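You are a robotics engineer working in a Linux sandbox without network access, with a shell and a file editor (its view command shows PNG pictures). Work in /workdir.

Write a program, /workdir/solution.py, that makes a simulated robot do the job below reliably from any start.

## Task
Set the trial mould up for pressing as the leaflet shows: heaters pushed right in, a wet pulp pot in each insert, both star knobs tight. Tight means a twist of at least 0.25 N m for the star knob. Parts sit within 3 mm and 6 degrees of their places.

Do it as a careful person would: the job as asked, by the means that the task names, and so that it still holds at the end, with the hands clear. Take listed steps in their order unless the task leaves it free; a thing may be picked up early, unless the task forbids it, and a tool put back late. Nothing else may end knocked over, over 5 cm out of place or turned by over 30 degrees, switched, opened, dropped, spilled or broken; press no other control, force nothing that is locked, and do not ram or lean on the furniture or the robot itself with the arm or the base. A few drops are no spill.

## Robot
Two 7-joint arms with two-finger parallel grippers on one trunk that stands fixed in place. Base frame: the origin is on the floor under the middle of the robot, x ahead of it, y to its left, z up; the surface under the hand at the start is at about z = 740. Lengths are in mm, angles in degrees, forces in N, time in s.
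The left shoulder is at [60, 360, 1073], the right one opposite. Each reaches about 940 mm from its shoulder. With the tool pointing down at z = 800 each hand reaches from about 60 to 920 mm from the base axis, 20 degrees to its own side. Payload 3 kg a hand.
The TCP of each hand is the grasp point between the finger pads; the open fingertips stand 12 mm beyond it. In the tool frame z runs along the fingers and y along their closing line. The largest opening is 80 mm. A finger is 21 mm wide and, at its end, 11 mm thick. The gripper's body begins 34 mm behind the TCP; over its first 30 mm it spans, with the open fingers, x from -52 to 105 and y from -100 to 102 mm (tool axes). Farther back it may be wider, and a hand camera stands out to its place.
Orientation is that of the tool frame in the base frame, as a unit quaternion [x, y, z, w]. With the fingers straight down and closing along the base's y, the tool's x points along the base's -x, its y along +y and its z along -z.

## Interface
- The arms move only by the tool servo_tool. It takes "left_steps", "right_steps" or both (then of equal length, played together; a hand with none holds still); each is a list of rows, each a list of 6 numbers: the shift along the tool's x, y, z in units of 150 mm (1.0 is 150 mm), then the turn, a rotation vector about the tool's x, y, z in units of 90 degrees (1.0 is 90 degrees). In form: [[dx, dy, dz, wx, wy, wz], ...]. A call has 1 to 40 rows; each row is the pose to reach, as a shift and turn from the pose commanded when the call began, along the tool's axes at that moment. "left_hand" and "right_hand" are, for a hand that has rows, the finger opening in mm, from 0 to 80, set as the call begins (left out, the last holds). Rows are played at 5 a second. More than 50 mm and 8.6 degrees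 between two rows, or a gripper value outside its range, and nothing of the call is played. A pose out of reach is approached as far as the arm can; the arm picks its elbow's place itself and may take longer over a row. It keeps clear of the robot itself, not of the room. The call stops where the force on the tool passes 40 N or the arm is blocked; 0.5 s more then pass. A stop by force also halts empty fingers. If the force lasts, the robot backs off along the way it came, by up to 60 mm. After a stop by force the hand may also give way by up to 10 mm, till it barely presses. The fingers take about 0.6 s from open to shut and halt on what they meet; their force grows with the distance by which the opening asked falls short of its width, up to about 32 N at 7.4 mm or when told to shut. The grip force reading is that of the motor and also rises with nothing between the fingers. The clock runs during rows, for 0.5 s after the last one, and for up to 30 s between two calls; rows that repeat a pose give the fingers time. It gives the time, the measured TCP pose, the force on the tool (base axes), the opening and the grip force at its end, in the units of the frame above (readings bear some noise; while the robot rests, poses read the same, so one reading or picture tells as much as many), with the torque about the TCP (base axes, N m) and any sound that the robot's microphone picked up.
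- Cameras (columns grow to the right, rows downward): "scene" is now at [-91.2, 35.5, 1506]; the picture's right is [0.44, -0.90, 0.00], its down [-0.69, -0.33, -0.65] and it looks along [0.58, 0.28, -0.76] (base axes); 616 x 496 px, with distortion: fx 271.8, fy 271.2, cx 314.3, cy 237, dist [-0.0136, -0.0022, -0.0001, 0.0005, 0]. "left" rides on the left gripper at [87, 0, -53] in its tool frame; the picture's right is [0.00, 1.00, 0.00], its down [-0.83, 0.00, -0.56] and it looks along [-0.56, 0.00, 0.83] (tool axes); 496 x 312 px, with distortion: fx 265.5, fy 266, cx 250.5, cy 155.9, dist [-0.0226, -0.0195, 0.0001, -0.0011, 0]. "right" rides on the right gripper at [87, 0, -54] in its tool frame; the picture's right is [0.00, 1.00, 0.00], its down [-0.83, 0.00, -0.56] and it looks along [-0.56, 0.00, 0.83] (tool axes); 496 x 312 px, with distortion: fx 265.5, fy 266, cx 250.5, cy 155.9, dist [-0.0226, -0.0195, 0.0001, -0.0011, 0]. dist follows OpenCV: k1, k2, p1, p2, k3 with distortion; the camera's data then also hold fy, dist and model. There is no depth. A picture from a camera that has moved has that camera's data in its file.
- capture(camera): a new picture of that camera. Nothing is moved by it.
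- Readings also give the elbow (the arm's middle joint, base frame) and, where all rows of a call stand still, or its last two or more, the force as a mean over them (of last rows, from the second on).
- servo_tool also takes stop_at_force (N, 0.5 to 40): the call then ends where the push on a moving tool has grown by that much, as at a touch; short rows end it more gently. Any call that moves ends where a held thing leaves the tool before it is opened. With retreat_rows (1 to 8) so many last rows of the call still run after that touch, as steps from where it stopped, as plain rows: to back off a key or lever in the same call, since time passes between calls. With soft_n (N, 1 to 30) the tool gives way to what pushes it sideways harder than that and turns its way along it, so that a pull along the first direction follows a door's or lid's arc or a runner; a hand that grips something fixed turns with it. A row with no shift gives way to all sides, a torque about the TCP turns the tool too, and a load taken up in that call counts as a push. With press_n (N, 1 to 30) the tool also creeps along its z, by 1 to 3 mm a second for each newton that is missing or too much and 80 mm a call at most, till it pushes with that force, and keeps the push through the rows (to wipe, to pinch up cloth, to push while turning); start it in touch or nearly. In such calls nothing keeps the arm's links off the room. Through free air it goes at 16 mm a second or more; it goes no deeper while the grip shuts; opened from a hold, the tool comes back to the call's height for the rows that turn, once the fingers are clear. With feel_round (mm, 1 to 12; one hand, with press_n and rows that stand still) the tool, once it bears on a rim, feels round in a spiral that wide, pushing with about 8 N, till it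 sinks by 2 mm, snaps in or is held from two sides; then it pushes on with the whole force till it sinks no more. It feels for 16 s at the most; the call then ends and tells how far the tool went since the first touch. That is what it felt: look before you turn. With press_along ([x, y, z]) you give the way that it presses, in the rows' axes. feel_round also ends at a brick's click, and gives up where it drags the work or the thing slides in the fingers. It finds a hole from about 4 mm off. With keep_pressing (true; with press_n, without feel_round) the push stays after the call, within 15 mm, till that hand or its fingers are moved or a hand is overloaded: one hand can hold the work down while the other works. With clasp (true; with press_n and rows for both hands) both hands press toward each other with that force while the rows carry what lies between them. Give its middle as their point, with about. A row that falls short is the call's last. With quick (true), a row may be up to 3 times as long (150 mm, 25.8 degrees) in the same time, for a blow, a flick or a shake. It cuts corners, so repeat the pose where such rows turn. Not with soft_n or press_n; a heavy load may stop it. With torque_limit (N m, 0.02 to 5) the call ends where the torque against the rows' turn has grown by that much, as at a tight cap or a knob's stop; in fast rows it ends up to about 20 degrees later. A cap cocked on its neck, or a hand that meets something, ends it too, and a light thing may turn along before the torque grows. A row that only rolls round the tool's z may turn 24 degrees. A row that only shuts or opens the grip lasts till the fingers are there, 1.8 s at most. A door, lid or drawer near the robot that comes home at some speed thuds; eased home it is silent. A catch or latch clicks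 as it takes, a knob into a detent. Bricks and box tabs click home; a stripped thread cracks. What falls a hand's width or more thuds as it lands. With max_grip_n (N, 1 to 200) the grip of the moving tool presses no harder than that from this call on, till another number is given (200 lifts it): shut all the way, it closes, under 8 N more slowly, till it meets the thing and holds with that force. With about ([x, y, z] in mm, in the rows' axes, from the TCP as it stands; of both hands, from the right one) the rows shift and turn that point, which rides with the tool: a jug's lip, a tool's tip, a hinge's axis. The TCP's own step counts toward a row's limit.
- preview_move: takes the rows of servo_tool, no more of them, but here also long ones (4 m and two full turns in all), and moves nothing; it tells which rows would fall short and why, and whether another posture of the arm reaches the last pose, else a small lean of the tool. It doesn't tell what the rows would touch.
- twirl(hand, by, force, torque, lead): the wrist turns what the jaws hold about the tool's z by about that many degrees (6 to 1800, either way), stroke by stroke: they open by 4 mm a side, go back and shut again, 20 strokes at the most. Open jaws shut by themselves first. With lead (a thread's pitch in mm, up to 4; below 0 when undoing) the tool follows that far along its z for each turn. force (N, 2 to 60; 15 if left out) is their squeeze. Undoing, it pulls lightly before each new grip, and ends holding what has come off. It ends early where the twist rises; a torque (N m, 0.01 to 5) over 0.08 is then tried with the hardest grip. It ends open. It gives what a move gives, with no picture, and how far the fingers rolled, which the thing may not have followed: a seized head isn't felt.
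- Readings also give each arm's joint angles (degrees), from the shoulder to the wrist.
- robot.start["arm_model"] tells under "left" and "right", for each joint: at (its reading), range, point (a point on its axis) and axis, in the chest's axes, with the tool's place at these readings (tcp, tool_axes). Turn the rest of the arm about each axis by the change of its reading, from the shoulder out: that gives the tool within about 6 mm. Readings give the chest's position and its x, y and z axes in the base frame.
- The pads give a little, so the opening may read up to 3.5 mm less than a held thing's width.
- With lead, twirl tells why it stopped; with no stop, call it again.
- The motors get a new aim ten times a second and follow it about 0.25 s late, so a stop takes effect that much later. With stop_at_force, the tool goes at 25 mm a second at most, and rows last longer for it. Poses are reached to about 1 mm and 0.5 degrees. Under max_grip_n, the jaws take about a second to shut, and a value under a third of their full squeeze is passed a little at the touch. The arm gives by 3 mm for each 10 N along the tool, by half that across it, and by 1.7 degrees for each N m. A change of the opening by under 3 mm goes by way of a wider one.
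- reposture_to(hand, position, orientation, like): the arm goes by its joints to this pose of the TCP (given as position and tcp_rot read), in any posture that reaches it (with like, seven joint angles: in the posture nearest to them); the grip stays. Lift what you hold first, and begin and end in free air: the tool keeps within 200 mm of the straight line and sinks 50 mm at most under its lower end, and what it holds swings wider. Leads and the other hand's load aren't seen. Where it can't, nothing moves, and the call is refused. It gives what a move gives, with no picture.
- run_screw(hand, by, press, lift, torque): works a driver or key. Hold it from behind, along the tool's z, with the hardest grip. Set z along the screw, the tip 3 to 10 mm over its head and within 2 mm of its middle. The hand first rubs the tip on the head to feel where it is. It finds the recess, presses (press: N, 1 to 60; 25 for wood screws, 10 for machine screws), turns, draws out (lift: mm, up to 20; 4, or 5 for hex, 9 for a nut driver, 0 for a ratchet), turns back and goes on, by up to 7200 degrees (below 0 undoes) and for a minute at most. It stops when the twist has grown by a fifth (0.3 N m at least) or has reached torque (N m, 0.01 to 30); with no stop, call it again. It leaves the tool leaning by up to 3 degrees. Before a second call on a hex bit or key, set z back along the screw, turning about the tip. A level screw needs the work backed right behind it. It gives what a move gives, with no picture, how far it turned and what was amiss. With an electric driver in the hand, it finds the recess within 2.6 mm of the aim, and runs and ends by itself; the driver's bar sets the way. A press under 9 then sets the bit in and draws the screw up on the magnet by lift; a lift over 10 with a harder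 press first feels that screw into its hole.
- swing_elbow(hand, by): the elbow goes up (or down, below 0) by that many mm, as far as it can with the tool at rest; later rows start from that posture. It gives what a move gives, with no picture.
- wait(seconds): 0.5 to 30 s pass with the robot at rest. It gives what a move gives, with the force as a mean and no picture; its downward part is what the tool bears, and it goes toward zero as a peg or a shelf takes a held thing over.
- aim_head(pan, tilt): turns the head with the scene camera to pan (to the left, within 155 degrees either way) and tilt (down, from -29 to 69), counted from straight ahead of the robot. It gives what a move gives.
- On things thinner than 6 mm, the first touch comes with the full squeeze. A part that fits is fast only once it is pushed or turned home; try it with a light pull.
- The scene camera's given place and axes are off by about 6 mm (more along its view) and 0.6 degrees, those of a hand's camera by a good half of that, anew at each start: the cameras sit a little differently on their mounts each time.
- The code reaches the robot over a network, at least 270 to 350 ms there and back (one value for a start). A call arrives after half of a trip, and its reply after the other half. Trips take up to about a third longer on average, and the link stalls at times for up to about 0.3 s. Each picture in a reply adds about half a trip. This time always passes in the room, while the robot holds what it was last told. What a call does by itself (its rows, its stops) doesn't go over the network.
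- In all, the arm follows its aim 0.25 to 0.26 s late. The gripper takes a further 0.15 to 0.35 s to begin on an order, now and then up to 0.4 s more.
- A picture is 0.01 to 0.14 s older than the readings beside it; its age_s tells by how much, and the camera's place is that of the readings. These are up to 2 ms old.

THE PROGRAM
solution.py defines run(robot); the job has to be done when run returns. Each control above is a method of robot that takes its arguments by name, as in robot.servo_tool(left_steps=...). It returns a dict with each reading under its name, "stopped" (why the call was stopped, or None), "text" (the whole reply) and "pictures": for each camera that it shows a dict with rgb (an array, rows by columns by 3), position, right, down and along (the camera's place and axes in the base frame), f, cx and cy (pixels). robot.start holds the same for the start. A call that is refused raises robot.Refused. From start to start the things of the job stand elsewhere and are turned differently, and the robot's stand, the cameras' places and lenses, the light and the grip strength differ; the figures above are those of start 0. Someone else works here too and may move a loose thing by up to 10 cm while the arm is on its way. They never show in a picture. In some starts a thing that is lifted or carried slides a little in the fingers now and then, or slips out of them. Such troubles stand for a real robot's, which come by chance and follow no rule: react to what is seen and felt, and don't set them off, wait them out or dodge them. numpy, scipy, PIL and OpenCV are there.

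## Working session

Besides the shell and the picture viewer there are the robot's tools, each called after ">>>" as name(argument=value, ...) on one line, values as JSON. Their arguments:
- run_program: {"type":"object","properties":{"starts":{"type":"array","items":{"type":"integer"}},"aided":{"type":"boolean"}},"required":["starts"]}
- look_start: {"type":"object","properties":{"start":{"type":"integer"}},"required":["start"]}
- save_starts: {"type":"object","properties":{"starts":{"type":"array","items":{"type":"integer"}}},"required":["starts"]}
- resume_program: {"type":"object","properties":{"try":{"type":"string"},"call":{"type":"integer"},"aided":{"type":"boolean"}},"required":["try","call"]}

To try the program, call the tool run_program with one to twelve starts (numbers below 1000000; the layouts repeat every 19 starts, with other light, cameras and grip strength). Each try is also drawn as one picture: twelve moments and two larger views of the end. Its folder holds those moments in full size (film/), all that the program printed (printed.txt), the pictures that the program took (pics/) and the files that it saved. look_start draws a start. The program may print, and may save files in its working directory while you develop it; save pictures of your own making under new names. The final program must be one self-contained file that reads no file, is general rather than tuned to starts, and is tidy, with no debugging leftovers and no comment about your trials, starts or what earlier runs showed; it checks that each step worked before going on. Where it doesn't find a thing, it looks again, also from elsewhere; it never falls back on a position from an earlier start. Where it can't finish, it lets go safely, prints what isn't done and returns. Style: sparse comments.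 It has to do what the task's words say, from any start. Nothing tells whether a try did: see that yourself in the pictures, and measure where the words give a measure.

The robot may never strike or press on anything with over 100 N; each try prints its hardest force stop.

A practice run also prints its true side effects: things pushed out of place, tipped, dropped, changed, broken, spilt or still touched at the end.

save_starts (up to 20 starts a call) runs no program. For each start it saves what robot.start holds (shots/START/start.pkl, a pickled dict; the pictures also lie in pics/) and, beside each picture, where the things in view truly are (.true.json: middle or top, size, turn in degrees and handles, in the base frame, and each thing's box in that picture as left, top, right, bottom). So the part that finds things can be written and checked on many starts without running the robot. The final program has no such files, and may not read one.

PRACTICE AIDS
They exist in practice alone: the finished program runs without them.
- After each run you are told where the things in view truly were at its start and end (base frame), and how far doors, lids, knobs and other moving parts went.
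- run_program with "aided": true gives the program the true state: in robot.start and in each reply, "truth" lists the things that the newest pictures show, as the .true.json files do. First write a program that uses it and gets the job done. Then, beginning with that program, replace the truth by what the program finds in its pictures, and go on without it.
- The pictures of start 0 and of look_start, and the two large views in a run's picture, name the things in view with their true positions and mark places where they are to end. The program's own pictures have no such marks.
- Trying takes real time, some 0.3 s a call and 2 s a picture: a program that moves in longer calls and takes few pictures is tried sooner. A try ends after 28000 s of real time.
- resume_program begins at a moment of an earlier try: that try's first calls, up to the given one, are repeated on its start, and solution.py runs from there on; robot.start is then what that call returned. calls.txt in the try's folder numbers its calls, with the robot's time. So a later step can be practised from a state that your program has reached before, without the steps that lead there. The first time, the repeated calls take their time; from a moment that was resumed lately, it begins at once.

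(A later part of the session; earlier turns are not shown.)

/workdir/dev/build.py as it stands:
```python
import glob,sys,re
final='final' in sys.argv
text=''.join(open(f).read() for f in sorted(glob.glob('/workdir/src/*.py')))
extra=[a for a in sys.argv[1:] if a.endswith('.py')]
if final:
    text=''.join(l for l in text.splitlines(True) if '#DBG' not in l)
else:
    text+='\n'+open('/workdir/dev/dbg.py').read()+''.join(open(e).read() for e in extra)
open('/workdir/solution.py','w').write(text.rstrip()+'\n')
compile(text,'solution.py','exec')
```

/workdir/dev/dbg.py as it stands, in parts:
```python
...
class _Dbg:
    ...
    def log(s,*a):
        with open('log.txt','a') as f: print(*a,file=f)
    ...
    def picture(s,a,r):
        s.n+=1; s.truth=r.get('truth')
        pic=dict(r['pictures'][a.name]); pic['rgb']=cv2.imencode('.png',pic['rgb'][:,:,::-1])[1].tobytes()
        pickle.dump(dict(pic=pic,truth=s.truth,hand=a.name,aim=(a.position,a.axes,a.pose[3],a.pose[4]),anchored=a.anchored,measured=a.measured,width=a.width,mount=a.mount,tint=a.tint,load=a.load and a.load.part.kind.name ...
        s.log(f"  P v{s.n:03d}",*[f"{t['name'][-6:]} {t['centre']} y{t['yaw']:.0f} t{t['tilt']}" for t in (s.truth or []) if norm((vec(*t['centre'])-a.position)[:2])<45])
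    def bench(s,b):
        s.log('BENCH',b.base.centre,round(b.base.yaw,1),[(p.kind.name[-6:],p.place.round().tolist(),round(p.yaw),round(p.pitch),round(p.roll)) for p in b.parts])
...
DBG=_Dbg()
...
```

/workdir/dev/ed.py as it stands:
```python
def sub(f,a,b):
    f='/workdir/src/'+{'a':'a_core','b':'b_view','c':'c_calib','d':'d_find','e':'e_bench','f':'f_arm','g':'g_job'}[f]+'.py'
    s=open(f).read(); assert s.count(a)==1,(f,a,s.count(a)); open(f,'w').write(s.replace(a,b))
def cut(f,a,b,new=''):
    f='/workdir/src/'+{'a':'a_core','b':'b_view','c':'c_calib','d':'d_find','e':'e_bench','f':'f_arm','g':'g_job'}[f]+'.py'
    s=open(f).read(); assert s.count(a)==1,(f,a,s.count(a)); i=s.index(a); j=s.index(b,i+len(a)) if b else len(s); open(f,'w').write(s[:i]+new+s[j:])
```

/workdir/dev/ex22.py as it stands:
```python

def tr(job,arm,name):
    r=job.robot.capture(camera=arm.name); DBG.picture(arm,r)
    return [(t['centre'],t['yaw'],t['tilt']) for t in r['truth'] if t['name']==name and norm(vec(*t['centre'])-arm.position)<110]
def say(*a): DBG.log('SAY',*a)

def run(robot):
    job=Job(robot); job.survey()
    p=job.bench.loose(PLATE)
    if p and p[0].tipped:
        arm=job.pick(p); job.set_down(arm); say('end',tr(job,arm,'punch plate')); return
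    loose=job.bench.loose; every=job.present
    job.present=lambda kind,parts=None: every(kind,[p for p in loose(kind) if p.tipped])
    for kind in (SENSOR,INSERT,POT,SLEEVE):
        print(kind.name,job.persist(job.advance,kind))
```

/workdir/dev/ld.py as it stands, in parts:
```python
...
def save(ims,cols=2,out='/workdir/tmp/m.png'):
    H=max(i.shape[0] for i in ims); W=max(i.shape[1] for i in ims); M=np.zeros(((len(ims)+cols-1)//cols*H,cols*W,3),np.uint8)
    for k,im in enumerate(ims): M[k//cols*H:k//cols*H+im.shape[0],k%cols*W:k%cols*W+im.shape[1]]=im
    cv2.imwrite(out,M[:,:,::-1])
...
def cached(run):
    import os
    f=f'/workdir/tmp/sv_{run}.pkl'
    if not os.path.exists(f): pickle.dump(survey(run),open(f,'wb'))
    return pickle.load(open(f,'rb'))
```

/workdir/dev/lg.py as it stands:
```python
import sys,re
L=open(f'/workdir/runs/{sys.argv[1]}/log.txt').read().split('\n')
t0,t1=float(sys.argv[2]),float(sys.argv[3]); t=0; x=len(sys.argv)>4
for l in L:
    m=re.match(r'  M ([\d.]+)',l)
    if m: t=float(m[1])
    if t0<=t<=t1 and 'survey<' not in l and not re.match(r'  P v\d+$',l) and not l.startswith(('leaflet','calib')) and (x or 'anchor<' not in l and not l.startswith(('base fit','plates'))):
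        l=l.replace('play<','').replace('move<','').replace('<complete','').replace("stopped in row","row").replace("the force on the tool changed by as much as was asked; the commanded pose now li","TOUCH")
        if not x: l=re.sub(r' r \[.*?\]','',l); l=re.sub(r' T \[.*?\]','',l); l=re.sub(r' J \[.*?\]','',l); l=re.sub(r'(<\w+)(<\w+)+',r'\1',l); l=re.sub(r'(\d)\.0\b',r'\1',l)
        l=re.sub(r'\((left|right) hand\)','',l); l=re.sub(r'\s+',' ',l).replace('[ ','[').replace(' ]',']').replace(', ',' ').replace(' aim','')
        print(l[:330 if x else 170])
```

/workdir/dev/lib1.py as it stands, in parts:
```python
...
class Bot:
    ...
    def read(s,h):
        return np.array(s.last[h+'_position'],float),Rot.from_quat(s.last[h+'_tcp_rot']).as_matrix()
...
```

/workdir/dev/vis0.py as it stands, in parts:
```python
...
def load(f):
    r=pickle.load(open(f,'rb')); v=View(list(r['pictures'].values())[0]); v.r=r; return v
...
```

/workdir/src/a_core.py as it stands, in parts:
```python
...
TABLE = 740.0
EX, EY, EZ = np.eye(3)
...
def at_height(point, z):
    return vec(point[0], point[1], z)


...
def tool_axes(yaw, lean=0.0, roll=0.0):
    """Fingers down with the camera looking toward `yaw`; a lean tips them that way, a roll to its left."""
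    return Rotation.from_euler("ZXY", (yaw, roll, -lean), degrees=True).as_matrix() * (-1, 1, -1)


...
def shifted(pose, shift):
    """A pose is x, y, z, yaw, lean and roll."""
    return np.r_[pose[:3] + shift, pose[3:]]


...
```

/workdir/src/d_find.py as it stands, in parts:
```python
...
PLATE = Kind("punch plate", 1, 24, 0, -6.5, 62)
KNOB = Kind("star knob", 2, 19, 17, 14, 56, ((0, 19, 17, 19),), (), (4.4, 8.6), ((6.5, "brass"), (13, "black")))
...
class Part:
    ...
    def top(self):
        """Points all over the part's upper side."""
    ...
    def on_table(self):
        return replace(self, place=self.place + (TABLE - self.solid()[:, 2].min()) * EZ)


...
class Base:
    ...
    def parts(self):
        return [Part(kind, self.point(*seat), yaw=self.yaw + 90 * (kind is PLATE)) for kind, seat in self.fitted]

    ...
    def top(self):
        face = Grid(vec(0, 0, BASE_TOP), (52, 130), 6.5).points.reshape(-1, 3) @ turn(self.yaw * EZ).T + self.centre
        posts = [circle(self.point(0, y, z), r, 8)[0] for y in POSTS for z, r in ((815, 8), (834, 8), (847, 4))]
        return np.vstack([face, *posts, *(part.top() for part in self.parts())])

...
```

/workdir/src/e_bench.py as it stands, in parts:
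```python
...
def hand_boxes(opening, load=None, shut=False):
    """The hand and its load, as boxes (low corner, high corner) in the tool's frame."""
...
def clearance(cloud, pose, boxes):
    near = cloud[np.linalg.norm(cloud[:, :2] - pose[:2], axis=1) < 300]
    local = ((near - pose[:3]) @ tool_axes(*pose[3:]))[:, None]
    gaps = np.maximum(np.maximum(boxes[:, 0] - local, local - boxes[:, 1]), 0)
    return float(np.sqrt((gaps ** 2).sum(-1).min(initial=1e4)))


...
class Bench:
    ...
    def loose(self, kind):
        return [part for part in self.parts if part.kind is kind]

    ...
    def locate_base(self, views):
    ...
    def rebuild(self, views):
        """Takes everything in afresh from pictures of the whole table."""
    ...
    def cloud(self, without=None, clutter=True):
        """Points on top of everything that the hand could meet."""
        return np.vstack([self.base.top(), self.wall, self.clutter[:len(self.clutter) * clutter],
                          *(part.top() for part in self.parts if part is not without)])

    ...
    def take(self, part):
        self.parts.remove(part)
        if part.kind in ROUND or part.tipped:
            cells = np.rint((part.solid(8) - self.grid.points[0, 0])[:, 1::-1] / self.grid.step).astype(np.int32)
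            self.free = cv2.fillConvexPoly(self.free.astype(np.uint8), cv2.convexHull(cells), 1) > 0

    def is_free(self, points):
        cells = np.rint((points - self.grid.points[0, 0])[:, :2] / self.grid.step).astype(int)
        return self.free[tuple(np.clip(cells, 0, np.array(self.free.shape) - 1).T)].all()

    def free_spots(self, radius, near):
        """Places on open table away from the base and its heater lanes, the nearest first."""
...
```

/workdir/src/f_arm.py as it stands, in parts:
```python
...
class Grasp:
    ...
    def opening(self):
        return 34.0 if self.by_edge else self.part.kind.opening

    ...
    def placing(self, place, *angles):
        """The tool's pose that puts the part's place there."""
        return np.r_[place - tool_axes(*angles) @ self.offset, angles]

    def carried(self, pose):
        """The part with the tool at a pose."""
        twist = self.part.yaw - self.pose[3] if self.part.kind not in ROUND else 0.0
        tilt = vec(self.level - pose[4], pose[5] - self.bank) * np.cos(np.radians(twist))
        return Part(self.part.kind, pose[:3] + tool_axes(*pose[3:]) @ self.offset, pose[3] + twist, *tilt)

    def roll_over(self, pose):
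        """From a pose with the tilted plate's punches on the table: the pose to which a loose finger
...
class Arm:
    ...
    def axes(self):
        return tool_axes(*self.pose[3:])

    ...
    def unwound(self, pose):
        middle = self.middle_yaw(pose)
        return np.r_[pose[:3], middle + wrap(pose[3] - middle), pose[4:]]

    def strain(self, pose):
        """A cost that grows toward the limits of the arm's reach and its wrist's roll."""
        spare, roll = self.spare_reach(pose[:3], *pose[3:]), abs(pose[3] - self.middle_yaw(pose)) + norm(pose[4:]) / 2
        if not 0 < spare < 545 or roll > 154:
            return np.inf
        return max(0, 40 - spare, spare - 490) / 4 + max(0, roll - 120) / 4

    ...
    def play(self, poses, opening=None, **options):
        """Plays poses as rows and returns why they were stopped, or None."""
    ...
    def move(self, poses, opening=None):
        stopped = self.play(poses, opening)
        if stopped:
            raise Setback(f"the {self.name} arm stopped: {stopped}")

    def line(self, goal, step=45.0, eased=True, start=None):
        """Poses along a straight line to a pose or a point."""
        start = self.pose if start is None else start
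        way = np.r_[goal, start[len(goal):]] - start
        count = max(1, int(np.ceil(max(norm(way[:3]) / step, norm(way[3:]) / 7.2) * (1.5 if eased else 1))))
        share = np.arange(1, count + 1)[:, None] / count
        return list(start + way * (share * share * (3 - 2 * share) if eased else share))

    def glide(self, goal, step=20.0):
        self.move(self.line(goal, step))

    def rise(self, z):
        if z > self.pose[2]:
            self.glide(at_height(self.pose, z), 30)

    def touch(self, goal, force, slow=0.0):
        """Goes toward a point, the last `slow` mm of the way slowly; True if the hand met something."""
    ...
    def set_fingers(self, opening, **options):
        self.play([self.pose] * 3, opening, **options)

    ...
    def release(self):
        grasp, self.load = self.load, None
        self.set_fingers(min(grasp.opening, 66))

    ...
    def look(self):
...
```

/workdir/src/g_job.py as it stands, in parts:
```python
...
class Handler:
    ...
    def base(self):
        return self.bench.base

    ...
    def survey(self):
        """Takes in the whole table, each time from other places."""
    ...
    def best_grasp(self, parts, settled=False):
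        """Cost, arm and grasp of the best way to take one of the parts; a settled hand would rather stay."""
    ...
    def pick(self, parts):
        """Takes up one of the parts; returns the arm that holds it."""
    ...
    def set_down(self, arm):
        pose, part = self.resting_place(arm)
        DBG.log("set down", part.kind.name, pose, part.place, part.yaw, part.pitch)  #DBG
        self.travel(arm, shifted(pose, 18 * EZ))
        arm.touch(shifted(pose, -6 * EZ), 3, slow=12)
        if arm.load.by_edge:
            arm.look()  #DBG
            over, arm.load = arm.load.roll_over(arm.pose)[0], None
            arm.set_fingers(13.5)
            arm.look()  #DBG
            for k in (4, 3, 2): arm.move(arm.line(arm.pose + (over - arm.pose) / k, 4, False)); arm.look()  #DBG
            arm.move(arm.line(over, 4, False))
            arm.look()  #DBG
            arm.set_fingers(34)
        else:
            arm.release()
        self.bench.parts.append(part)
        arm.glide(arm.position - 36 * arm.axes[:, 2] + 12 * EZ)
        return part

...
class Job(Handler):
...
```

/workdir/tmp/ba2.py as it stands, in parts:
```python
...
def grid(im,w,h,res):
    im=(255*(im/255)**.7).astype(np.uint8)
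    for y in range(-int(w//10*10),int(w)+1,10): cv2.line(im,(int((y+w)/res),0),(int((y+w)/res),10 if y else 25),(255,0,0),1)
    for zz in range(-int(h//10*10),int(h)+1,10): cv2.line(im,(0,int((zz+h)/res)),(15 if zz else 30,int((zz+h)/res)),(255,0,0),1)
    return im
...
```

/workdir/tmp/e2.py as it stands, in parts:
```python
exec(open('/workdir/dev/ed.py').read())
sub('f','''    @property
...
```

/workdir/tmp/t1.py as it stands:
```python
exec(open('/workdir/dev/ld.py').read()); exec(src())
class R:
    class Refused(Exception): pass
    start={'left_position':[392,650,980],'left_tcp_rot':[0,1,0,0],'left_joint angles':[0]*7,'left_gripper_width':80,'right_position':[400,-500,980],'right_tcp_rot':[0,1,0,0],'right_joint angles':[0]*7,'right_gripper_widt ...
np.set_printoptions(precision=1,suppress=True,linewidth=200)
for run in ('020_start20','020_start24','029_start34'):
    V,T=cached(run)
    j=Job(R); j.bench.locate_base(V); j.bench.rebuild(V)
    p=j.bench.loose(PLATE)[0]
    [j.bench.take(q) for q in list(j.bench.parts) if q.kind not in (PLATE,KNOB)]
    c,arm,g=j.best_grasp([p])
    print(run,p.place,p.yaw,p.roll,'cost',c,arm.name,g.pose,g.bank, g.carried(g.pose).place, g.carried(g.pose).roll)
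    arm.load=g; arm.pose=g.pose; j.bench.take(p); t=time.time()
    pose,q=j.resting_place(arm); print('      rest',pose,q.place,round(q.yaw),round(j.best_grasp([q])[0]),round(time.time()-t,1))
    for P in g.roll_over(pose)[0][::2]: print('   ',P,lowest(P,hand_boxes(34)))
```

View /workdir/tmp/m.png

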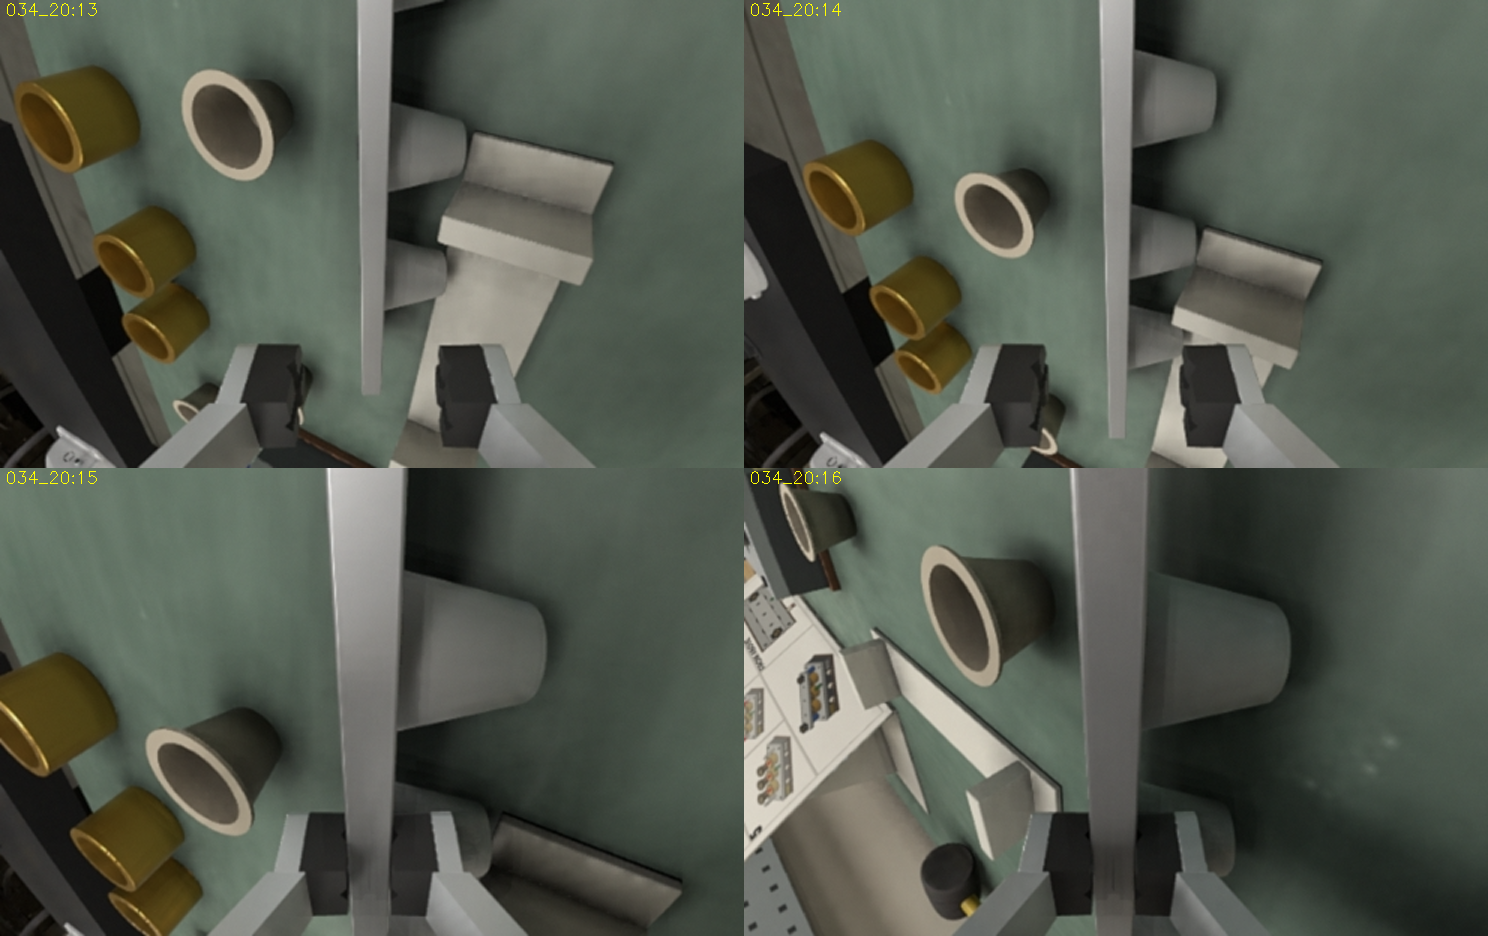

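```bash
cd /workdir && cat > tmp/e.py <<'E'
exec(open('/workdir/dev/ed.py').read())
sub('f','return 34.0 if self.by_edge','return 28.0 if self.by_edge')
cut('g','''        if arm.load.by_edge:
''','        self.bench.parts.append(part)','''        if arm.load.by_edge:
            # Pressed onto the table, the plate rolls in a light pinch; the upper finger then pushes it over.
            arm.glide(shifted(arm.pose, -3 * EZ))
            over, arm.load = arm.load.roll_over(arm.pose)[0], None
            arm.look()  #DBG
            arm.play(arm.line(arm.pose + 0.4 * (over - arm.pose), 3, False), 0, max_grip_n=3)
            arm.look()  #DBG
            arm.move(arm.line(over, 3, False), 16)
            arm.look()  #DBG
            arm.set_fingers(34)
        else:
            arm.release()
''')
E
python3 tmp/e.py && python3 dev/build.py dev/ex22.py
```

```text
(no output)
```

>>> run_program(starts=[20,24,34], aided=true)

```text
start 20: the program crashed; ended at 80 s after 33 calls; force stops 0; side effects: mo punch is still touched; picture: runs/035_start20/film.png
truly, at the start (base frame, mm): cartridge heater middle [536.0, -7.0, 764.0], turned -55.0 degrees; cavity insert middle [461.0, 432.0, 760.0], turned -23.0 degrees; wet pulp pot middle [475.0, 312.0, 756.0], turned -50.0 degrees; cartridge heater middle [569.0, -55.0, 764.0], turned -55.0 degrees; cavity insert middle [460.0, 507.0, 760.0], turned -90.0 degrees; wet pulp pot middle [571.0, 420.0, 756.0], turned -58.0 degrees; cartridge heater middle [603.0, -102.0, 764.0], turned -55.0 degrees; cavity insert middle [431.0, 596.0, 760.0], turned -33.0 degrees; wet pulp pot middle [552.0, 627.0, 756.0], turned -67.0 degrees; heat sensor middle [432.0, 161.0, 759.0], turned 98.0 degrees; punch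 plate middle [630.0, 637.0, 758.0], turned -82.0 degrees; stop sleeve middle [494.0, 167.0, 758.0], turned 18.0 degrees; stop sleeve middle [741.0, -95.0, 758.0], turned 96.0 degrees; star knob middle [574.0, -259.0, 749.0], turned -144.0 degrees; star knob middle [827.0, -118.0, 749.0], turned -69.0 degrees; mould base middle [605.0, 200.0, 794.0], turned -90.0 degrees
truly, at the end (base frame, mm): cartridge heater middle [536.0, -7.0, 764.0], turned -55.0 degrees; cavity insert middle [461.0, 432.0, 760.0], turned -23.0 degrees; wet pulp pot middle [475.0, 312.0, 756.0], turned -50.0 degrees; cartridge heater middle [569.0, -55.0, 764.0], turned -55.0 degrees; cavity insert middle [460.0, 507.0, 760.0], turned -90.0 degrees; wet pulp pot middle [571.0, 420.0, 756.0], turned -58.0 degrees; cartridge heater middle [603.0, -102.0, 764.0], turned -55.0 degrees; cavity insert middle [431.0, 596.0, 760.0], turned -33.0 degrees; wet pulp pot middle [552.0, 627.0, 756.0], turned -67.0 degrees; heat sensor middle [432.0, 161.0, 759.0], turned 98.0 degrees; punch plate middle [630.0, 637.0, 758.0], turned -82.0 degrees; stop sleeve middle [494.0, 167.0, 758.0], turned 18.0 degrees; stop sleeve middle [741.0, -95.0, 758.0], turned 96.0 degrees; star knob middle [574.0, -259.0, 749.0], turned -144.0 degrees; star knob middle [827.0, -118.0, 749.0], turned -69.0 degrees; white plate rest middle [683.0, 527.0, 758.0], turned -87.0 degrees
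68 SB grasp failed
Traceback (most recent call last):
  File "solution.py", line 1774, in run
    arm=job.pick(p); job.set_down(arm); say('end',tr(job,arm,'punch plate')); return
                     ~~~~~~~~~~~~^^^^^
  File "solution.py", line 1451, in set_down
    pose, part = self.resting_place(arm)
                 ~~~~~~~~~~~~~~~~~~^^^^^
  File "solution.py", line 1447, in resting_place
    raise Setback("there is no free room on the table")
<run_path>.Setback: there is no free room on the table

start 24: the program ran to its end; ended at 91 s after 38 calls; force stops 0; side effects: none; picture: runs/035_start24/film.png
truly, at the start (base frame, mm): cartridge heater middle [423.0, 38.0, 764.0], turned -100.0 degrees; cavity insert middle [411.0, 327.0, 760.0], turned 149.0 degrees; wet pulp pot middle [488.0, 440.0, 756.0], turned -82.0 degrees; cartridge heater middle [413.0, -19.0, 764.0], turned -100.0 degrees; cavity insert middle [394.0, 446.0, 760.0], turned 118.0 degrees; wet pulp pot middle [564.0, 476.0, 756.0], turned -116.0 degrees; cartridge heater middle [403.0, -76.0, 764.0], turned -100.0 degrees; cavity insert middle [381.0, 635.0, 760.0], turned -178.0 degrees; wet pulp pot middle [578.0, 602.0, 756.0], turned 9.0 degrees; heat sensor middle [672.0, 97.0, 759.0], turned 75.0 degrees; punch plate middle [707.0, 523.0, 759.0], turned 80.0 degrees; stop sleeve middle [518.0, 70.0, 758.0], turned 26.0 degrees; stop sleeve middle [380.0, 170.0, 758.0], turned 42.0 degrees; star knob middle [615.0, -71.0, 749.0], turned 93.0 degrees; star knob middle [659.0, -144.0, 749.0], turned 132.0 degrees; mould base middle [555.0, 250.0, 794.0], turned -90.0 degrees
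truly, at the end (base frame, mm): cartridge heater middle [423.0, 38.0, 764.0], turned -100.0 degrees; cavity insert middle [411.0, 327.0, 760.0], turned 149.0 degrees; wet pulp pot middle [488.0, 440.0, 756.0], turned -82.0 degrees; cartridge heater middle [413.0, -19.0, 764.0], turned -100.0 degrees; cavity insert middle [394.0, 446.0, 760.0], turned 118.0 degrees; wet pulp pot middle [564.0, 476.0, 756.0], turned -116.0 degrees; cartridge heater middle [403.0, -76.0, 764.0], turned -100.0 degrees; wet pulp pot middle [578.0, 602.0, 756.0], turned 9.0 degrees; heat sensor middle [672.0, 97.0, 759.0], turned 75.0 degrees; punch plate middle [732.0, 715.0, 760.0], turned 126.0 degrees; stop sleeve middle [518.0, 70.0, 758.0], turned 26.0 degrees; stop sleeve middle [380.0, 170.0, 758.0], turned 42.0 degrees; star knob middle [615.0, -71.0, 749.0], turned 93.0 degrees; star knob middle [659.0, -144.0, 749.0], turned 132.0 degrees; white plate rest middle [654.0, 491.0, 758.0], turned -90.0 degrees; rubber mallet middle [915.0, 670.0, 769.0], turned -98.0 degrees

start 34: the program crashed; ended at 87 s after 37 calls; force stops 0; side effects: none; picture: runs/035_start34/film.png
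truly, at the start (base frame, mm): cartridge heater middle [362.0, -31.0, 764.0], turned -82.0 degrees; cavity insert middle [387.0, 268.0, 760.0], turned -56.0 degrees; wet pulp pot middle [489.0, 377.0, 756.0], turned 51.0 degrees; cartridge heater middle [369.0, -89.0, 764.0], turned -82.0 degrees; cavity insert middle [372.0, 380.0, 760.0], turned -144.0 degrees; wet pulp pot middle [421.0, 472.0, 756.0], turned 160.0 degrees; cartridge heater middle [377.0, -146.0, 764.0], turned -82.0 degrees; cavity insert middle [511.0, 646.0, 760.0], turned 128.0 degrees; wet pulp pot middle [417.0, 585.0, 756.0], turned 10.0 degrees; heat sensor middle [660.0, 5.0, 759.0], turned 6.0 degrees; punch plate middle [642.0, 447.0, 758.0], turned -105.0 degrees; stop sleeve middle [709.0, -184.0, 758.0], turned -125.0 degrees; stop sleeve middle [580.0, -56.0, 758.0], turned -150.0 degrees; star knob middle [485.0, -220.0, 749.0], turned 162.0 degrees; star knob middle [551.0, -241.0, 749.0], turned 121.0 degrees; mould base middle [505.0, 150.0, 794.0], turned -90.0 degrees
truly, at the end (base frame, mm): cartridge heater middle [362.0, -31.0, 764.0], turned -82.0 degrees; cavity insert middle [387.0, 268.0, 760.0], turned -56.0 degrees; wet pulp pot middle [489.0, 377.0, 756.0], turned 51.0 degrees; cartridge heater middle [369.0, -89.0, 764.0], turned -82.0 degrees; cavity insert middle [372.0, 380.0, 760.0], turned -144.0 degrees; wet pulp pot middle [421.0, 472.0, 756.0], turned 160.0 degrees; cartridge heater middle [377.0, -146.0, 764.0], turned -82.0 degrees; cavity insert middle [511.0, 646.0, 760.0], turned 128.0 degrees; wet pulp pot middle [417.0, 585.0, 756.0], turned 10.0 degrees; heat sensor middle [660.0, 5.0, 759.0], turned 6.0 degrees; punch plate middle [293.0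, 528.0, 760.0], turned -105.0 degrees; stop sleeve middle [709.0, -184.0, 758.0], turned -125.0 degrees; stop sleeve middle [580.0, -56.0, 758.0], turned -150.0 degrees; star knob middle [485.0, -220.0, 749.0], turned 162.0 degrees; star knob middle [551.0, -241.0, 749.0], turned 121.0 degrees; white plate rest middle [570.0, 450.0, 758.0], turned -90.0 degrees
Traceback (most recent call last):
  File "solution.py", line 1774, in run
    arm=job.pick(p); job.set_down(arm); say('end',tr(job,arm,'punch plate')); return
                     ~~~~~~~~~~~~^^^^^
  File "solution.py", line 1468, in set_down
    arm.glide(arm.position - 36 * arm.axes[:, 2] + 12 * EZ)
    ~~~~~~~~~^^^^^^^^^^^^^^^^^^^^^^^^^^^^^^^^^^^^^^^^^^^^^^
  File "solution.py", line 1162, in glide
    self.move(self.line(goal, step))
    ~~~~~~~~~^^^^^^^^^^^^^^^^^^^^^^^
  File "solution.py", line 1151, in move
    raise Setback(f"the {self.name} arm stopped: {stopped}")
<run_path>.Setback: the left arm stopped: it fell short
```

```bash
cd /workdir && for r in runs/035_*; do echo == $r; python3 dev/lg.py $(basename $r) 66 200 | cut -c1-130; done
```

```text
== runs/035_start20
 M 67.7 l touch<pick [629.6 615. 786.2] -83 0 -25 d [4.5 0.3 11.1] F [-0.2 -0.4 0.4] w 27.6 0 ['row 13 : the force on the tool cha
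SETBACK grasp failed
 M 69.5 l glide<pick [659. 618.8 849.6] -83 0 -25 d [0.9 0.5 -0.5] F [0 0.9 -0.5] w 27.6 0 
grasp left punch plate [624.05 658.66 786.17 -82.71 0. -25.06] 0 63
 M 72.2 l travel<pick [653.5 662.4 849.6] -83 0 -25 d [0.1 2. 2.1] F [0 -0.8 -1.3] w 27.6 0 
 P v014 plate [630 637 758] y-82 t65
sight punch plate [611.55 635.11 765.09] [0.12 0.25 0.35] 0.99 [-82.48 -0.12 65.21]
grasp left punch plate [623.98 658.95 786.6 -82.48 -0. -24.79] 0 63
 M 74.3 l pick [647.3 662. 837.4] -82 0 -25 d [1.3 1.3 0.8] F [0.1 -0.4 0.1] w 27.6 0 
 M 77.8 l touch<pick [624. 658.9 786.6] -82 0 -25 d [-0.7 -1.6 -0.8] F [0.1 -0.7 0.1] w 27.6 0 
 M 79.9 l grip<pick [624. 658.9 786.6] -82 0 -25 d [-0.8 -1.7 -0.7] F [0.7 -0.4 0.3] w 9.7 32.8 
 P v015 plate [630 637 758] y-82 t65

== runs/035_start24
 M 67.6 l touch<pick [716. 543.8 787.] -100 0 20 d [1.9 0.9 -0.1] F [-0.2 -0.1 -0.4] w 27.6 0.1 
 M 69.7 l grip<pick [716. 543.8 787.] -100 0 20 d [1.8 0.3 1.] F [1.8 0 1.1] w 9.6 25 
 P v014 plate [709 523 759] y80 t69
set down punch plate [744. 752. 789.88 -54.78 0. 43.] [748.38 727.64 779.] 125.2226697201864 0
 M 75.2 l travel<set_down [744. 752. 807.9] -55 0 43 d [1.3 0.5 0.3] F [-0.3 0.5 -4.1] w 9.6 24.9 
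 M 78.2 l touch<set_down [744. 752. 783.9] -55 0 43 d [0.9 -0.3 5.2] F [0.5 -0.7 -2.1] w 9.6 24.9 ['row 10 : the force on the tool
 M 79.3 l glide<set_down [744. 752. 786.1] -55 0 43 d [0.5 -0.4 3.] F [1.7 1.7 2.7] w 9.6 25 
 P v015 plate [762 737 761] y125 t47
 M 82.2 l set_down [729. 741.4 786.1] -55 0 43 d [0.4 -0.8 1.7] F [1.9 0.8 3.9] w 10.1 3.1 
 P v016 plate [748 726 761] y126 t46
 M 86.5 l set_down [706.4 725.5 786.1] -55 0 43 d [-0.2 0.9 -0.4] F [0.5 -0.5 0.1] w 15.9 3.6 
 P v017 plate [736 718 761] y126 t11
 M 88.7 l set_fingers<set_down [706.4 725.5 786.1] -55 0 43 d [-0.7 1.2 -0.9] F [-1.3 0.6 -0.8] w 33.5 0.2 
 M 90.5 l glide<set_down [686.4 711.3 824.4] -55 0 43 d [0.5 0.7 0.5] F [0 -0.3 0.1] w 33.9 0 
SAY end [([732 715 760] 126 0)]

== runs/035_start34
 M 67 l grip<pick [649.2 468.1 786.7] -105 0 24 d [0.9 0.2 -0.2] F [0.4 1.1 2] w 9.4 43.2 
 P v014 plate [640 447 758] y-105 t65
set down punch plate [328. 544. 789.88 -105.18 0. 43.] [312.05 525.22 779.] 74.81839055226226 0
 M 73.8 l travel<set_down [328. 544. 807.9] -105 0 43 d [0.2 1. 1.] F [-0.3 0.3 -4.5] w 9.4 42.8 
 M 76.6 l touch<set_down [328. 544. 783.9] -105 0 43 d [0.1 1.3 5.4] F [-0.4 0.4 -4.8] w 9.4 43.2 ['row 10 : the force on the tool
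 M 77.6 l glide<set_down [328. 544. 786.3] -105 0 43 d [0.2 -0.3 1.8] F [2.6 0.3 2.7] w 9.4 43 
 P v015 plate [328 520 761] y-105 t47
 M 80.4 l set_down [310.2 548.8 786.3] -105 0 43 d [0.9 -3. 1.7] F [2.4 -1.4 9.6] w 10.1 5.6 
 P v016 plate [312 524 761] y-105 t46
 M 83.7 l set_down [283.6 556. 786.3] -105 0 43 d [-0.3 1. 1.1] F [-0.1 0.8 -1.6] w 16.1 0.2 
 P v017 plate [298 527 761] y-104 t11
 M 86.1 l set_fingers<set_down [283.6 556. 786.3] -105 0 43 d [-0.5 1.5 1.1] F [-0.2 -0.4 0] w 34 0.1 
 M 87.3 l glide<set_down [259.9 562.5 824.6] -105 0 43 d [18.3 -4.2 -30.4] F [-0.3 0.7 0.2] w 34 0 ["left hand out of reach approa
```

```bash
cd /workdir && tail -7 runs/035_start34/log.txt | cut -c1-330; cat tmp/t2.py; cat dev/ld.py; grep -rn "preview_move" dev/*.py | head -3
```

```text
  P v015  plate [328.0, 520.0, 761.0] y-105 t47
  M 80.4 l play<set_down aim [310.2 548.8 786.3] -105 0 43 d [ 0.9 -3.   1.7] r [-0.3 -0.3 -0. ] F [2.4, -1.4, 9.6] T [-0.04, -0.07, 0.11] w 10.1 5.6 J [-110, 41, 26, 166, -66, -28, -132] 
  P v016  plate [312.0, 524.0, 761.0] y-105 t46
  M 83.7 l play<move<set_down aim [283.6 556.  786.3] -105 0 43 d [-0.3  1.   1.1] r [ 0.2 -0.2 -0. ] F [-0.1, 0.8, -1.6] T [-0.05, 0.05, -0.07] w 16.1 0.2 J [-128, 44, 32, 167, -70, -18, -139] 
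  P v017  plate [298.0, 527.0, 761.0] y-104 t11
  M 86.1 l play<set_fingers<set_down aim [283.6 556.  786.3] -105 0 43 d [-0.5  1.5  1.1] r [ 0.4 -0.2 -0. ] F [-0.2, -0.4, 0.0] T [-0.04, 0.03, -0.02] w 34.0 0.1 J [-128, 44, 32, 167, -70, -18, -139] 
  M 87.3 l play<move<glide<set_down aim [259.9 562.5 824.6] -105 0 43 d [ 18.3  -4.2 -30.4] r [ 0.2 -0.1  0.1] F [-0.3, 0.7, 0.2] T [0.03, -0.01, -0.01] w 34.0 0.0 J [-135, 45, 36, 167, -75, -13, -136] ["left hand out of reach, approached as far as the arm can: row 2 (row 2: the arm would meet the robot's body; s"]
exec(open('/workdir/tmp/t1.py').read().split('for run in')[0])
from collections import Counter
ims=[]
for run in ('020_start20','020_start24','029_start34'):
    V,T=cached(run)
    j=Job(R); j.bench.locate_base(V); j.bench.rebuild(V)
    p=j.bench.loose(PLATE)[0]
    [j.bench.take(q) for q in list(j.bench.parts) if q.kind not in (PLATE,KNOB)]
    c,arm,grasp=j.best_grasp([p]); arm.load=grasp; arm.pose=grasp.pose; j.bench.take(p)
    tilt=0,np.clip(grasp.bank,-28,28); cloud, boxes = j.bench.cloud(), hand_boxes(grasp.opening, grasp.solid)
    near = at_height(0.7 * j.base.centre + 0.3 * arm.position, TABLE); C=Counter()
    S=j.bench.free_spots(grasp.part.kind.radius, near)
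    for spot, twist in product(S[::5], (0, 45, -45, 90, -90, 135, -135, 180)):
        part = grasp.carried(np.r_[spot, arm.pose[3] + twist, tilt]).on_table()
        pose = arm.unwound(grasp.placing(part.place, arm.pose[3] + twist, *tilt))
        if arm.strain(pose)>3: C['strain']+=1; continue
        if not j.bench.is_free(part.top()): C['free']+=1; continue
        on,part=grasp.roll_over(pose)
        if not all(arm.strain(p)<3 for p in on): C['strain2']+=1; continue
        if not all(clearance(cloud,p,boxes)>12 for p in [pose,*on[::4]]): C['clear']+=1; continue
        C['ok']+=1
    print(run,len(S),C)
    im=np.dstack([j.bench.free*200]*3).astype(np.uint8)
    def put(P,col):
        c=np.rint((P-j.bench.grid.points[0,0])[:,:2]/4).astype(int); c=c[(c>=0).all(1)&(c<im.shape[:2]).all(1)]; im[c[:,0],c[:,1]]=col
    put(cloud,(255,0,0)); put(S,(0,0,255)); put(p.top(),(0,255,0))
    ims.append(cv2.resize(im[::-1,::-1],None,fx=2,fy=2,interpolation=cv2.INTER_NEAREST))
save(ims,2)
import pickle,sys,glob,time
def src(*n): return ''.join(open(f).read() for f in sorted(glob.glob('/workdir/src/*.py')) if not n or f.split('/')[-1][0] in n)
class _D:
    def log(s,*a):
        if VERB: print(*a)
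VERB=False
DBG=_D()
def loadv(f,mount=None,tint=None):
    d=pickle.load(open(f,'rb')); pic=dict(d['pic']); pic['rgb']=cv2.imdecode(np.frombuffer(pic['rgb'],np.uint8),1)[:,:,::-1]
    p,R=d['measured']; a,A=d['aim'][:2]; t=0.7 if d['anchored'] and norm(p-a)<4 else 1
    v=View(pic,a+t*(p-a),turn(t*rotvec(R@A.T))@A,d['width'],d['mount'] if mount is None else mount); v.d=d; v.truth=d['truth']; v.hand=d['hand']; v.raw=pic['rgb']; v.file=f
    if hasattr(v,'set_tint'): v.set_tint(d['tint'] if tint is None else tint)
    return v
def draw(v,P,s=3,col=(255,0,0),im=None):
    if im is None: im=cv2.resize(np.ascontiguousarray(v.raw),None,fx=s,fy=s,interpolation=cv2.INTER_CUBIC)
    for u in v.project(P): cv2.circle(im,tuple(np.round((np.clip(u,-99,999)+.5)*s*16-8).astype(int).tolist()),16,col,-1,cv2.LINE_AA,4)
    return im
def save(ims,cols=2,out='/workdir/tmp/m.png'):
    H=max(i.shape[0] for i in ims); W=max(i.shape[1] for i in ims); M=np.zeros(((len(ims)+cols-1)//cols*H,cols*W,3),np.uint8)
    for k,im in enumerate(ims): M[k//cols*H:k//cols*H+im.shape[0],k%cols*W:k%cols*W+im.shape[1]]=im
    cv2.imwrite(out,M[:,:,::-1])
def survey(run,n=12):
    V=[loadv(f,NOMINAL_MOUNT) for f in sorted(glob.glob(f'/workdir/runs/{run}/v*.pkl'))[:n]]
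    for h in('left','right'):
        W=[v for v in V if v.hand==h]; m=calibrate(W)
        for v in W: v.place(m)
        t=table_tint(W)
        for v in W: v.set_tint(t); v.mount=m; v.tint=t
    T=[]
    for v in V:
        for t in v.truth or []:
            if not any(t['name']==u['name'] and norm(vec(*t['centre'])-u['centre'])<6 for u in T): T.append(t)
    return V,T
def cached(run):
    import os
    f=f'/workdir/tmp/sv_{run}.pkl'
    if not os.path.exists(f): pickle.dump(survey(run),open(f,'wb'))
    return pickle.load(open(f,'rb'))
dev/ex17.py:13:    print(robot.preview_move(left_steps=a.rows([(vec(900,300,800),0,0),(vec(950,100,800),0,0),(vec(500,300,800),150,0)])))
dev/ex18.py:8:        r=robot.preview_move(left_steps=a.rows([vec(*goal,0,0)]))
```

```bash
cd /workdir && cat tmp/t1.py; cat > tmp/t2.py <<'E'
exec(open('/workdir/tmp/t1.py').read().split('for run in')[0])
from collections import Counter
ims=[]
for run in ('035_start20','035_start24','035_start34'):
    V,T=cached(run)
    j=Job(R); j.bench.locate_base(V); j.bench.rebuild(V)
    p=j.bench.loose(PLATE)[0]
    if len(sys.argv)>1: [j.bench.take(q) for q in list(j.bench.parts) if q.kind not in (PLATE,KNOB)]
    c,arm,grasp=j.best_grasp([p]); arm.load=grasp; arm.pose=grasp.pose; j.bench.take(p)
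    tilt=0,np.clip(grasp.bank,-43,43); cloud, boxes = j.bench.cloud(), hand_boxes(grasp.opening, grasp.solid)
    near = at_height(0.7 * j.base.centre + 0.3 * arm.position, TABLE); C=Counter()
    S=j.bench.free_spots(grasp.part.kind.radius, near); OK=[]
    for spot, twist in product(S[::5], (0, 45, -45, 90, -90, 135, -135, 180)):
        part = grasp.carried(np.r_[spot, arm.pose[3] + twist, tilt]).on_table()
        pose = arm.unwound(grasp.placing(part.place, arm.pose[3] + twist, *tilt))
        if arm.strain(pose)>3: C['strain']+=1; continue
        if not j.bench.is_free(part.top()): C['free']+=1; continue
        on,part=grasp.roll_over(pose)
        if not arm.strain(on)<3: C['strain2']+=1; continue
        if not all(clearance(cloud,p,boxes)>12 for p in [pose,on]): C['clear']+=1; continue
        C['ok']+=1; OK.append(part.place)
    print(run,len(S),C)
    im=np.dstack([j.bench.free*200]*3).astype(np.uint8)
    def put(P,col):
        c=np.rint((P-j.bench.grid.points[0,0])[:,:2]/4).astype(int); c=c[(c>=0).all(1)&(c<im.shape[:2]).all(1)]; im[c[:,0],c[:,1]]=col
    put(cloud,(255,0,0)); put(S,(0,0,255)); put(p.top(),(0,255,0))
    if OK: put(np.array(OK),(255,255,0))
    ims.append(cv2.resize(im[::-1,::-1],None,fx=2,fy=2,interpolation=cv2.INTER_NEAREST))
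save(ims,2)
E
python3 tmp/t2.py 1
```

```text
exec(open('/workdir/dev/ld.py').read()); exec(src())
class R:
    class Refused(Exception): pass
    start={'left_position':[392,650,980],'left_tcp_rot':[0,1,0,0],'left_joint angles':[0]*7,'left_gripper_width':80,'right_position':[400,-500,980],'right_tcp_rot':[0,1,0,0],'right_joint angles':[0]*7,'right_gripper_width':80}
np.set_printoptions(precision=1,suppress=True,linewidth=200)
for run in ('020_start20','020_start24','029_start34'):
    V,T=cached(run)
    j=Job(R); j.bench.locate_base(V); j.bench.rebuild(V)
    p=j.bench.loose(PLATE)[0]
    [j.bench.take(q) for q in list(j.bench.parts) if q.kind not in (PLATE,KNOB)]
    c,arm,g=j.best_grasp([p])
    print(run,p.place,p.yaw,p.roll,'cost',c,arm.name,g.pose,g.bank, g.carried(g.pose).place, g.carried(g.pose).roll)
    arm.load=g; arm.pose=g.pose; j.bench.take(p); t=time.time()
    pose,q=j.resting_place(arm); print('      rest',pose,q.place,round(q.yaw),round(j.best_grasp([q])[0]),round(time.time()-t,1))
    for P in g.roll_over(pose)[0][::2]: print('   ',P,lowest(P,hand_boxes(34)))
035_start20 744 Counter({'strain': 914, 'free': 192, 'clear': 36, 'ok': 35, 'strain2': 15})
035_start24 1047 Counter({'strain': 1028, 'free': 355, 'clear': 178, 'ok': 109, 'strain2': 10})
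035_start34 1173 Counter({'strain': 1194, 'free': 419, 'clear': 185, 'ok': 64, 'strain2': 18})
```

View /workdir/tmp/m.png

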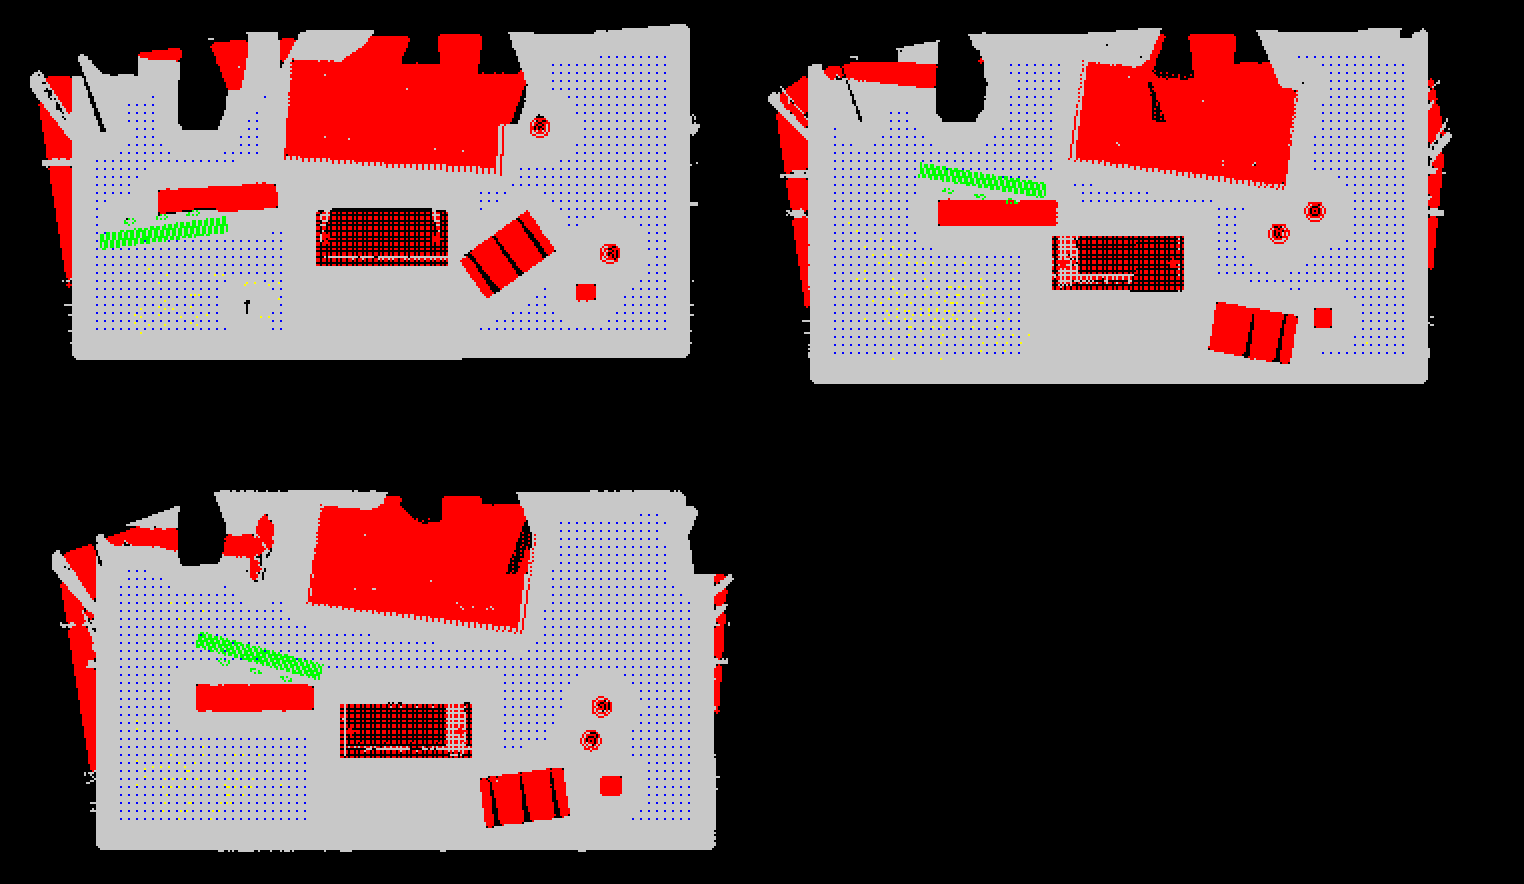

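```bash
cd /workdir && cat > tmp/e.py <<'E'
exec(open('/workdir/dev/ed.py').read())
sub('f','''        """A cost that grows toward the limits of the arm's reach and its wrist's roll."""''','''        """A cost that grows toward the limits of the arm's reach and its wrist's roll, and near the trunk."""''')
sub('f','''        return max(0, 40 - spare, spare - 490) / 4 + max(0, roll - 120) / 4''','''        flange_x = pose[0] - 210 * tool_axes(*pose[3:])[0, 2]
        return (max(0, 40 - spare, spare - 490) + max(0, roll - 120) + max(0, 240 - flange_x)) / 4''')
E
python3 tmp/e.py; cat > dev/ex24.py <<'E'

def tr(job,arm,name):
    r=job.robot.capture(camera=arm.name); DBG.picture(arm,r)
    return [(t['centre'],t['yaw'],t['tilt']) for t in r['truth'] if t['name']==name]
def say(*a): DBG.log('SAY',*a); print(*a)

def run(robot):
    job=Job(robot); job.survey()
    fs=job.bench.free_spots
    job.bench.free_spots=lambda r,n: np.repeat(fs(r,n),3,axis=0)
    p=job.bench.loose(PLATE)
    for k in range(3):
        arm=job.pick(p); part=job.set_down(arm); t=tr(job,arm,'punch plate'); say('end',t)
        if k==2: break
        arm=job.pick([part])
        if not arm.load.by_edge:
            g=arm.load; z=arm.pose[2]
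            arm.rise(z+40); s=1 if k else -1
            arm.glide(np.r_[arm.pose[:5],32*s]); arm.touch(at_height(arm.pose,z-10),3); arm.load=None; arm.set_fingers(80)
            arm.glide(arm.position-50*arm.axes[:,2]+40*EZ); job.survey()
        else:
            part=job.set_down(arm); say('again',tr(job,arm,'punch plate')); break
        p=job.bench.loose(PLATE)
        if not p[0].tipped: break
E
python3 dev/build.py dev/ex24.py
```

```text
(no output)
```

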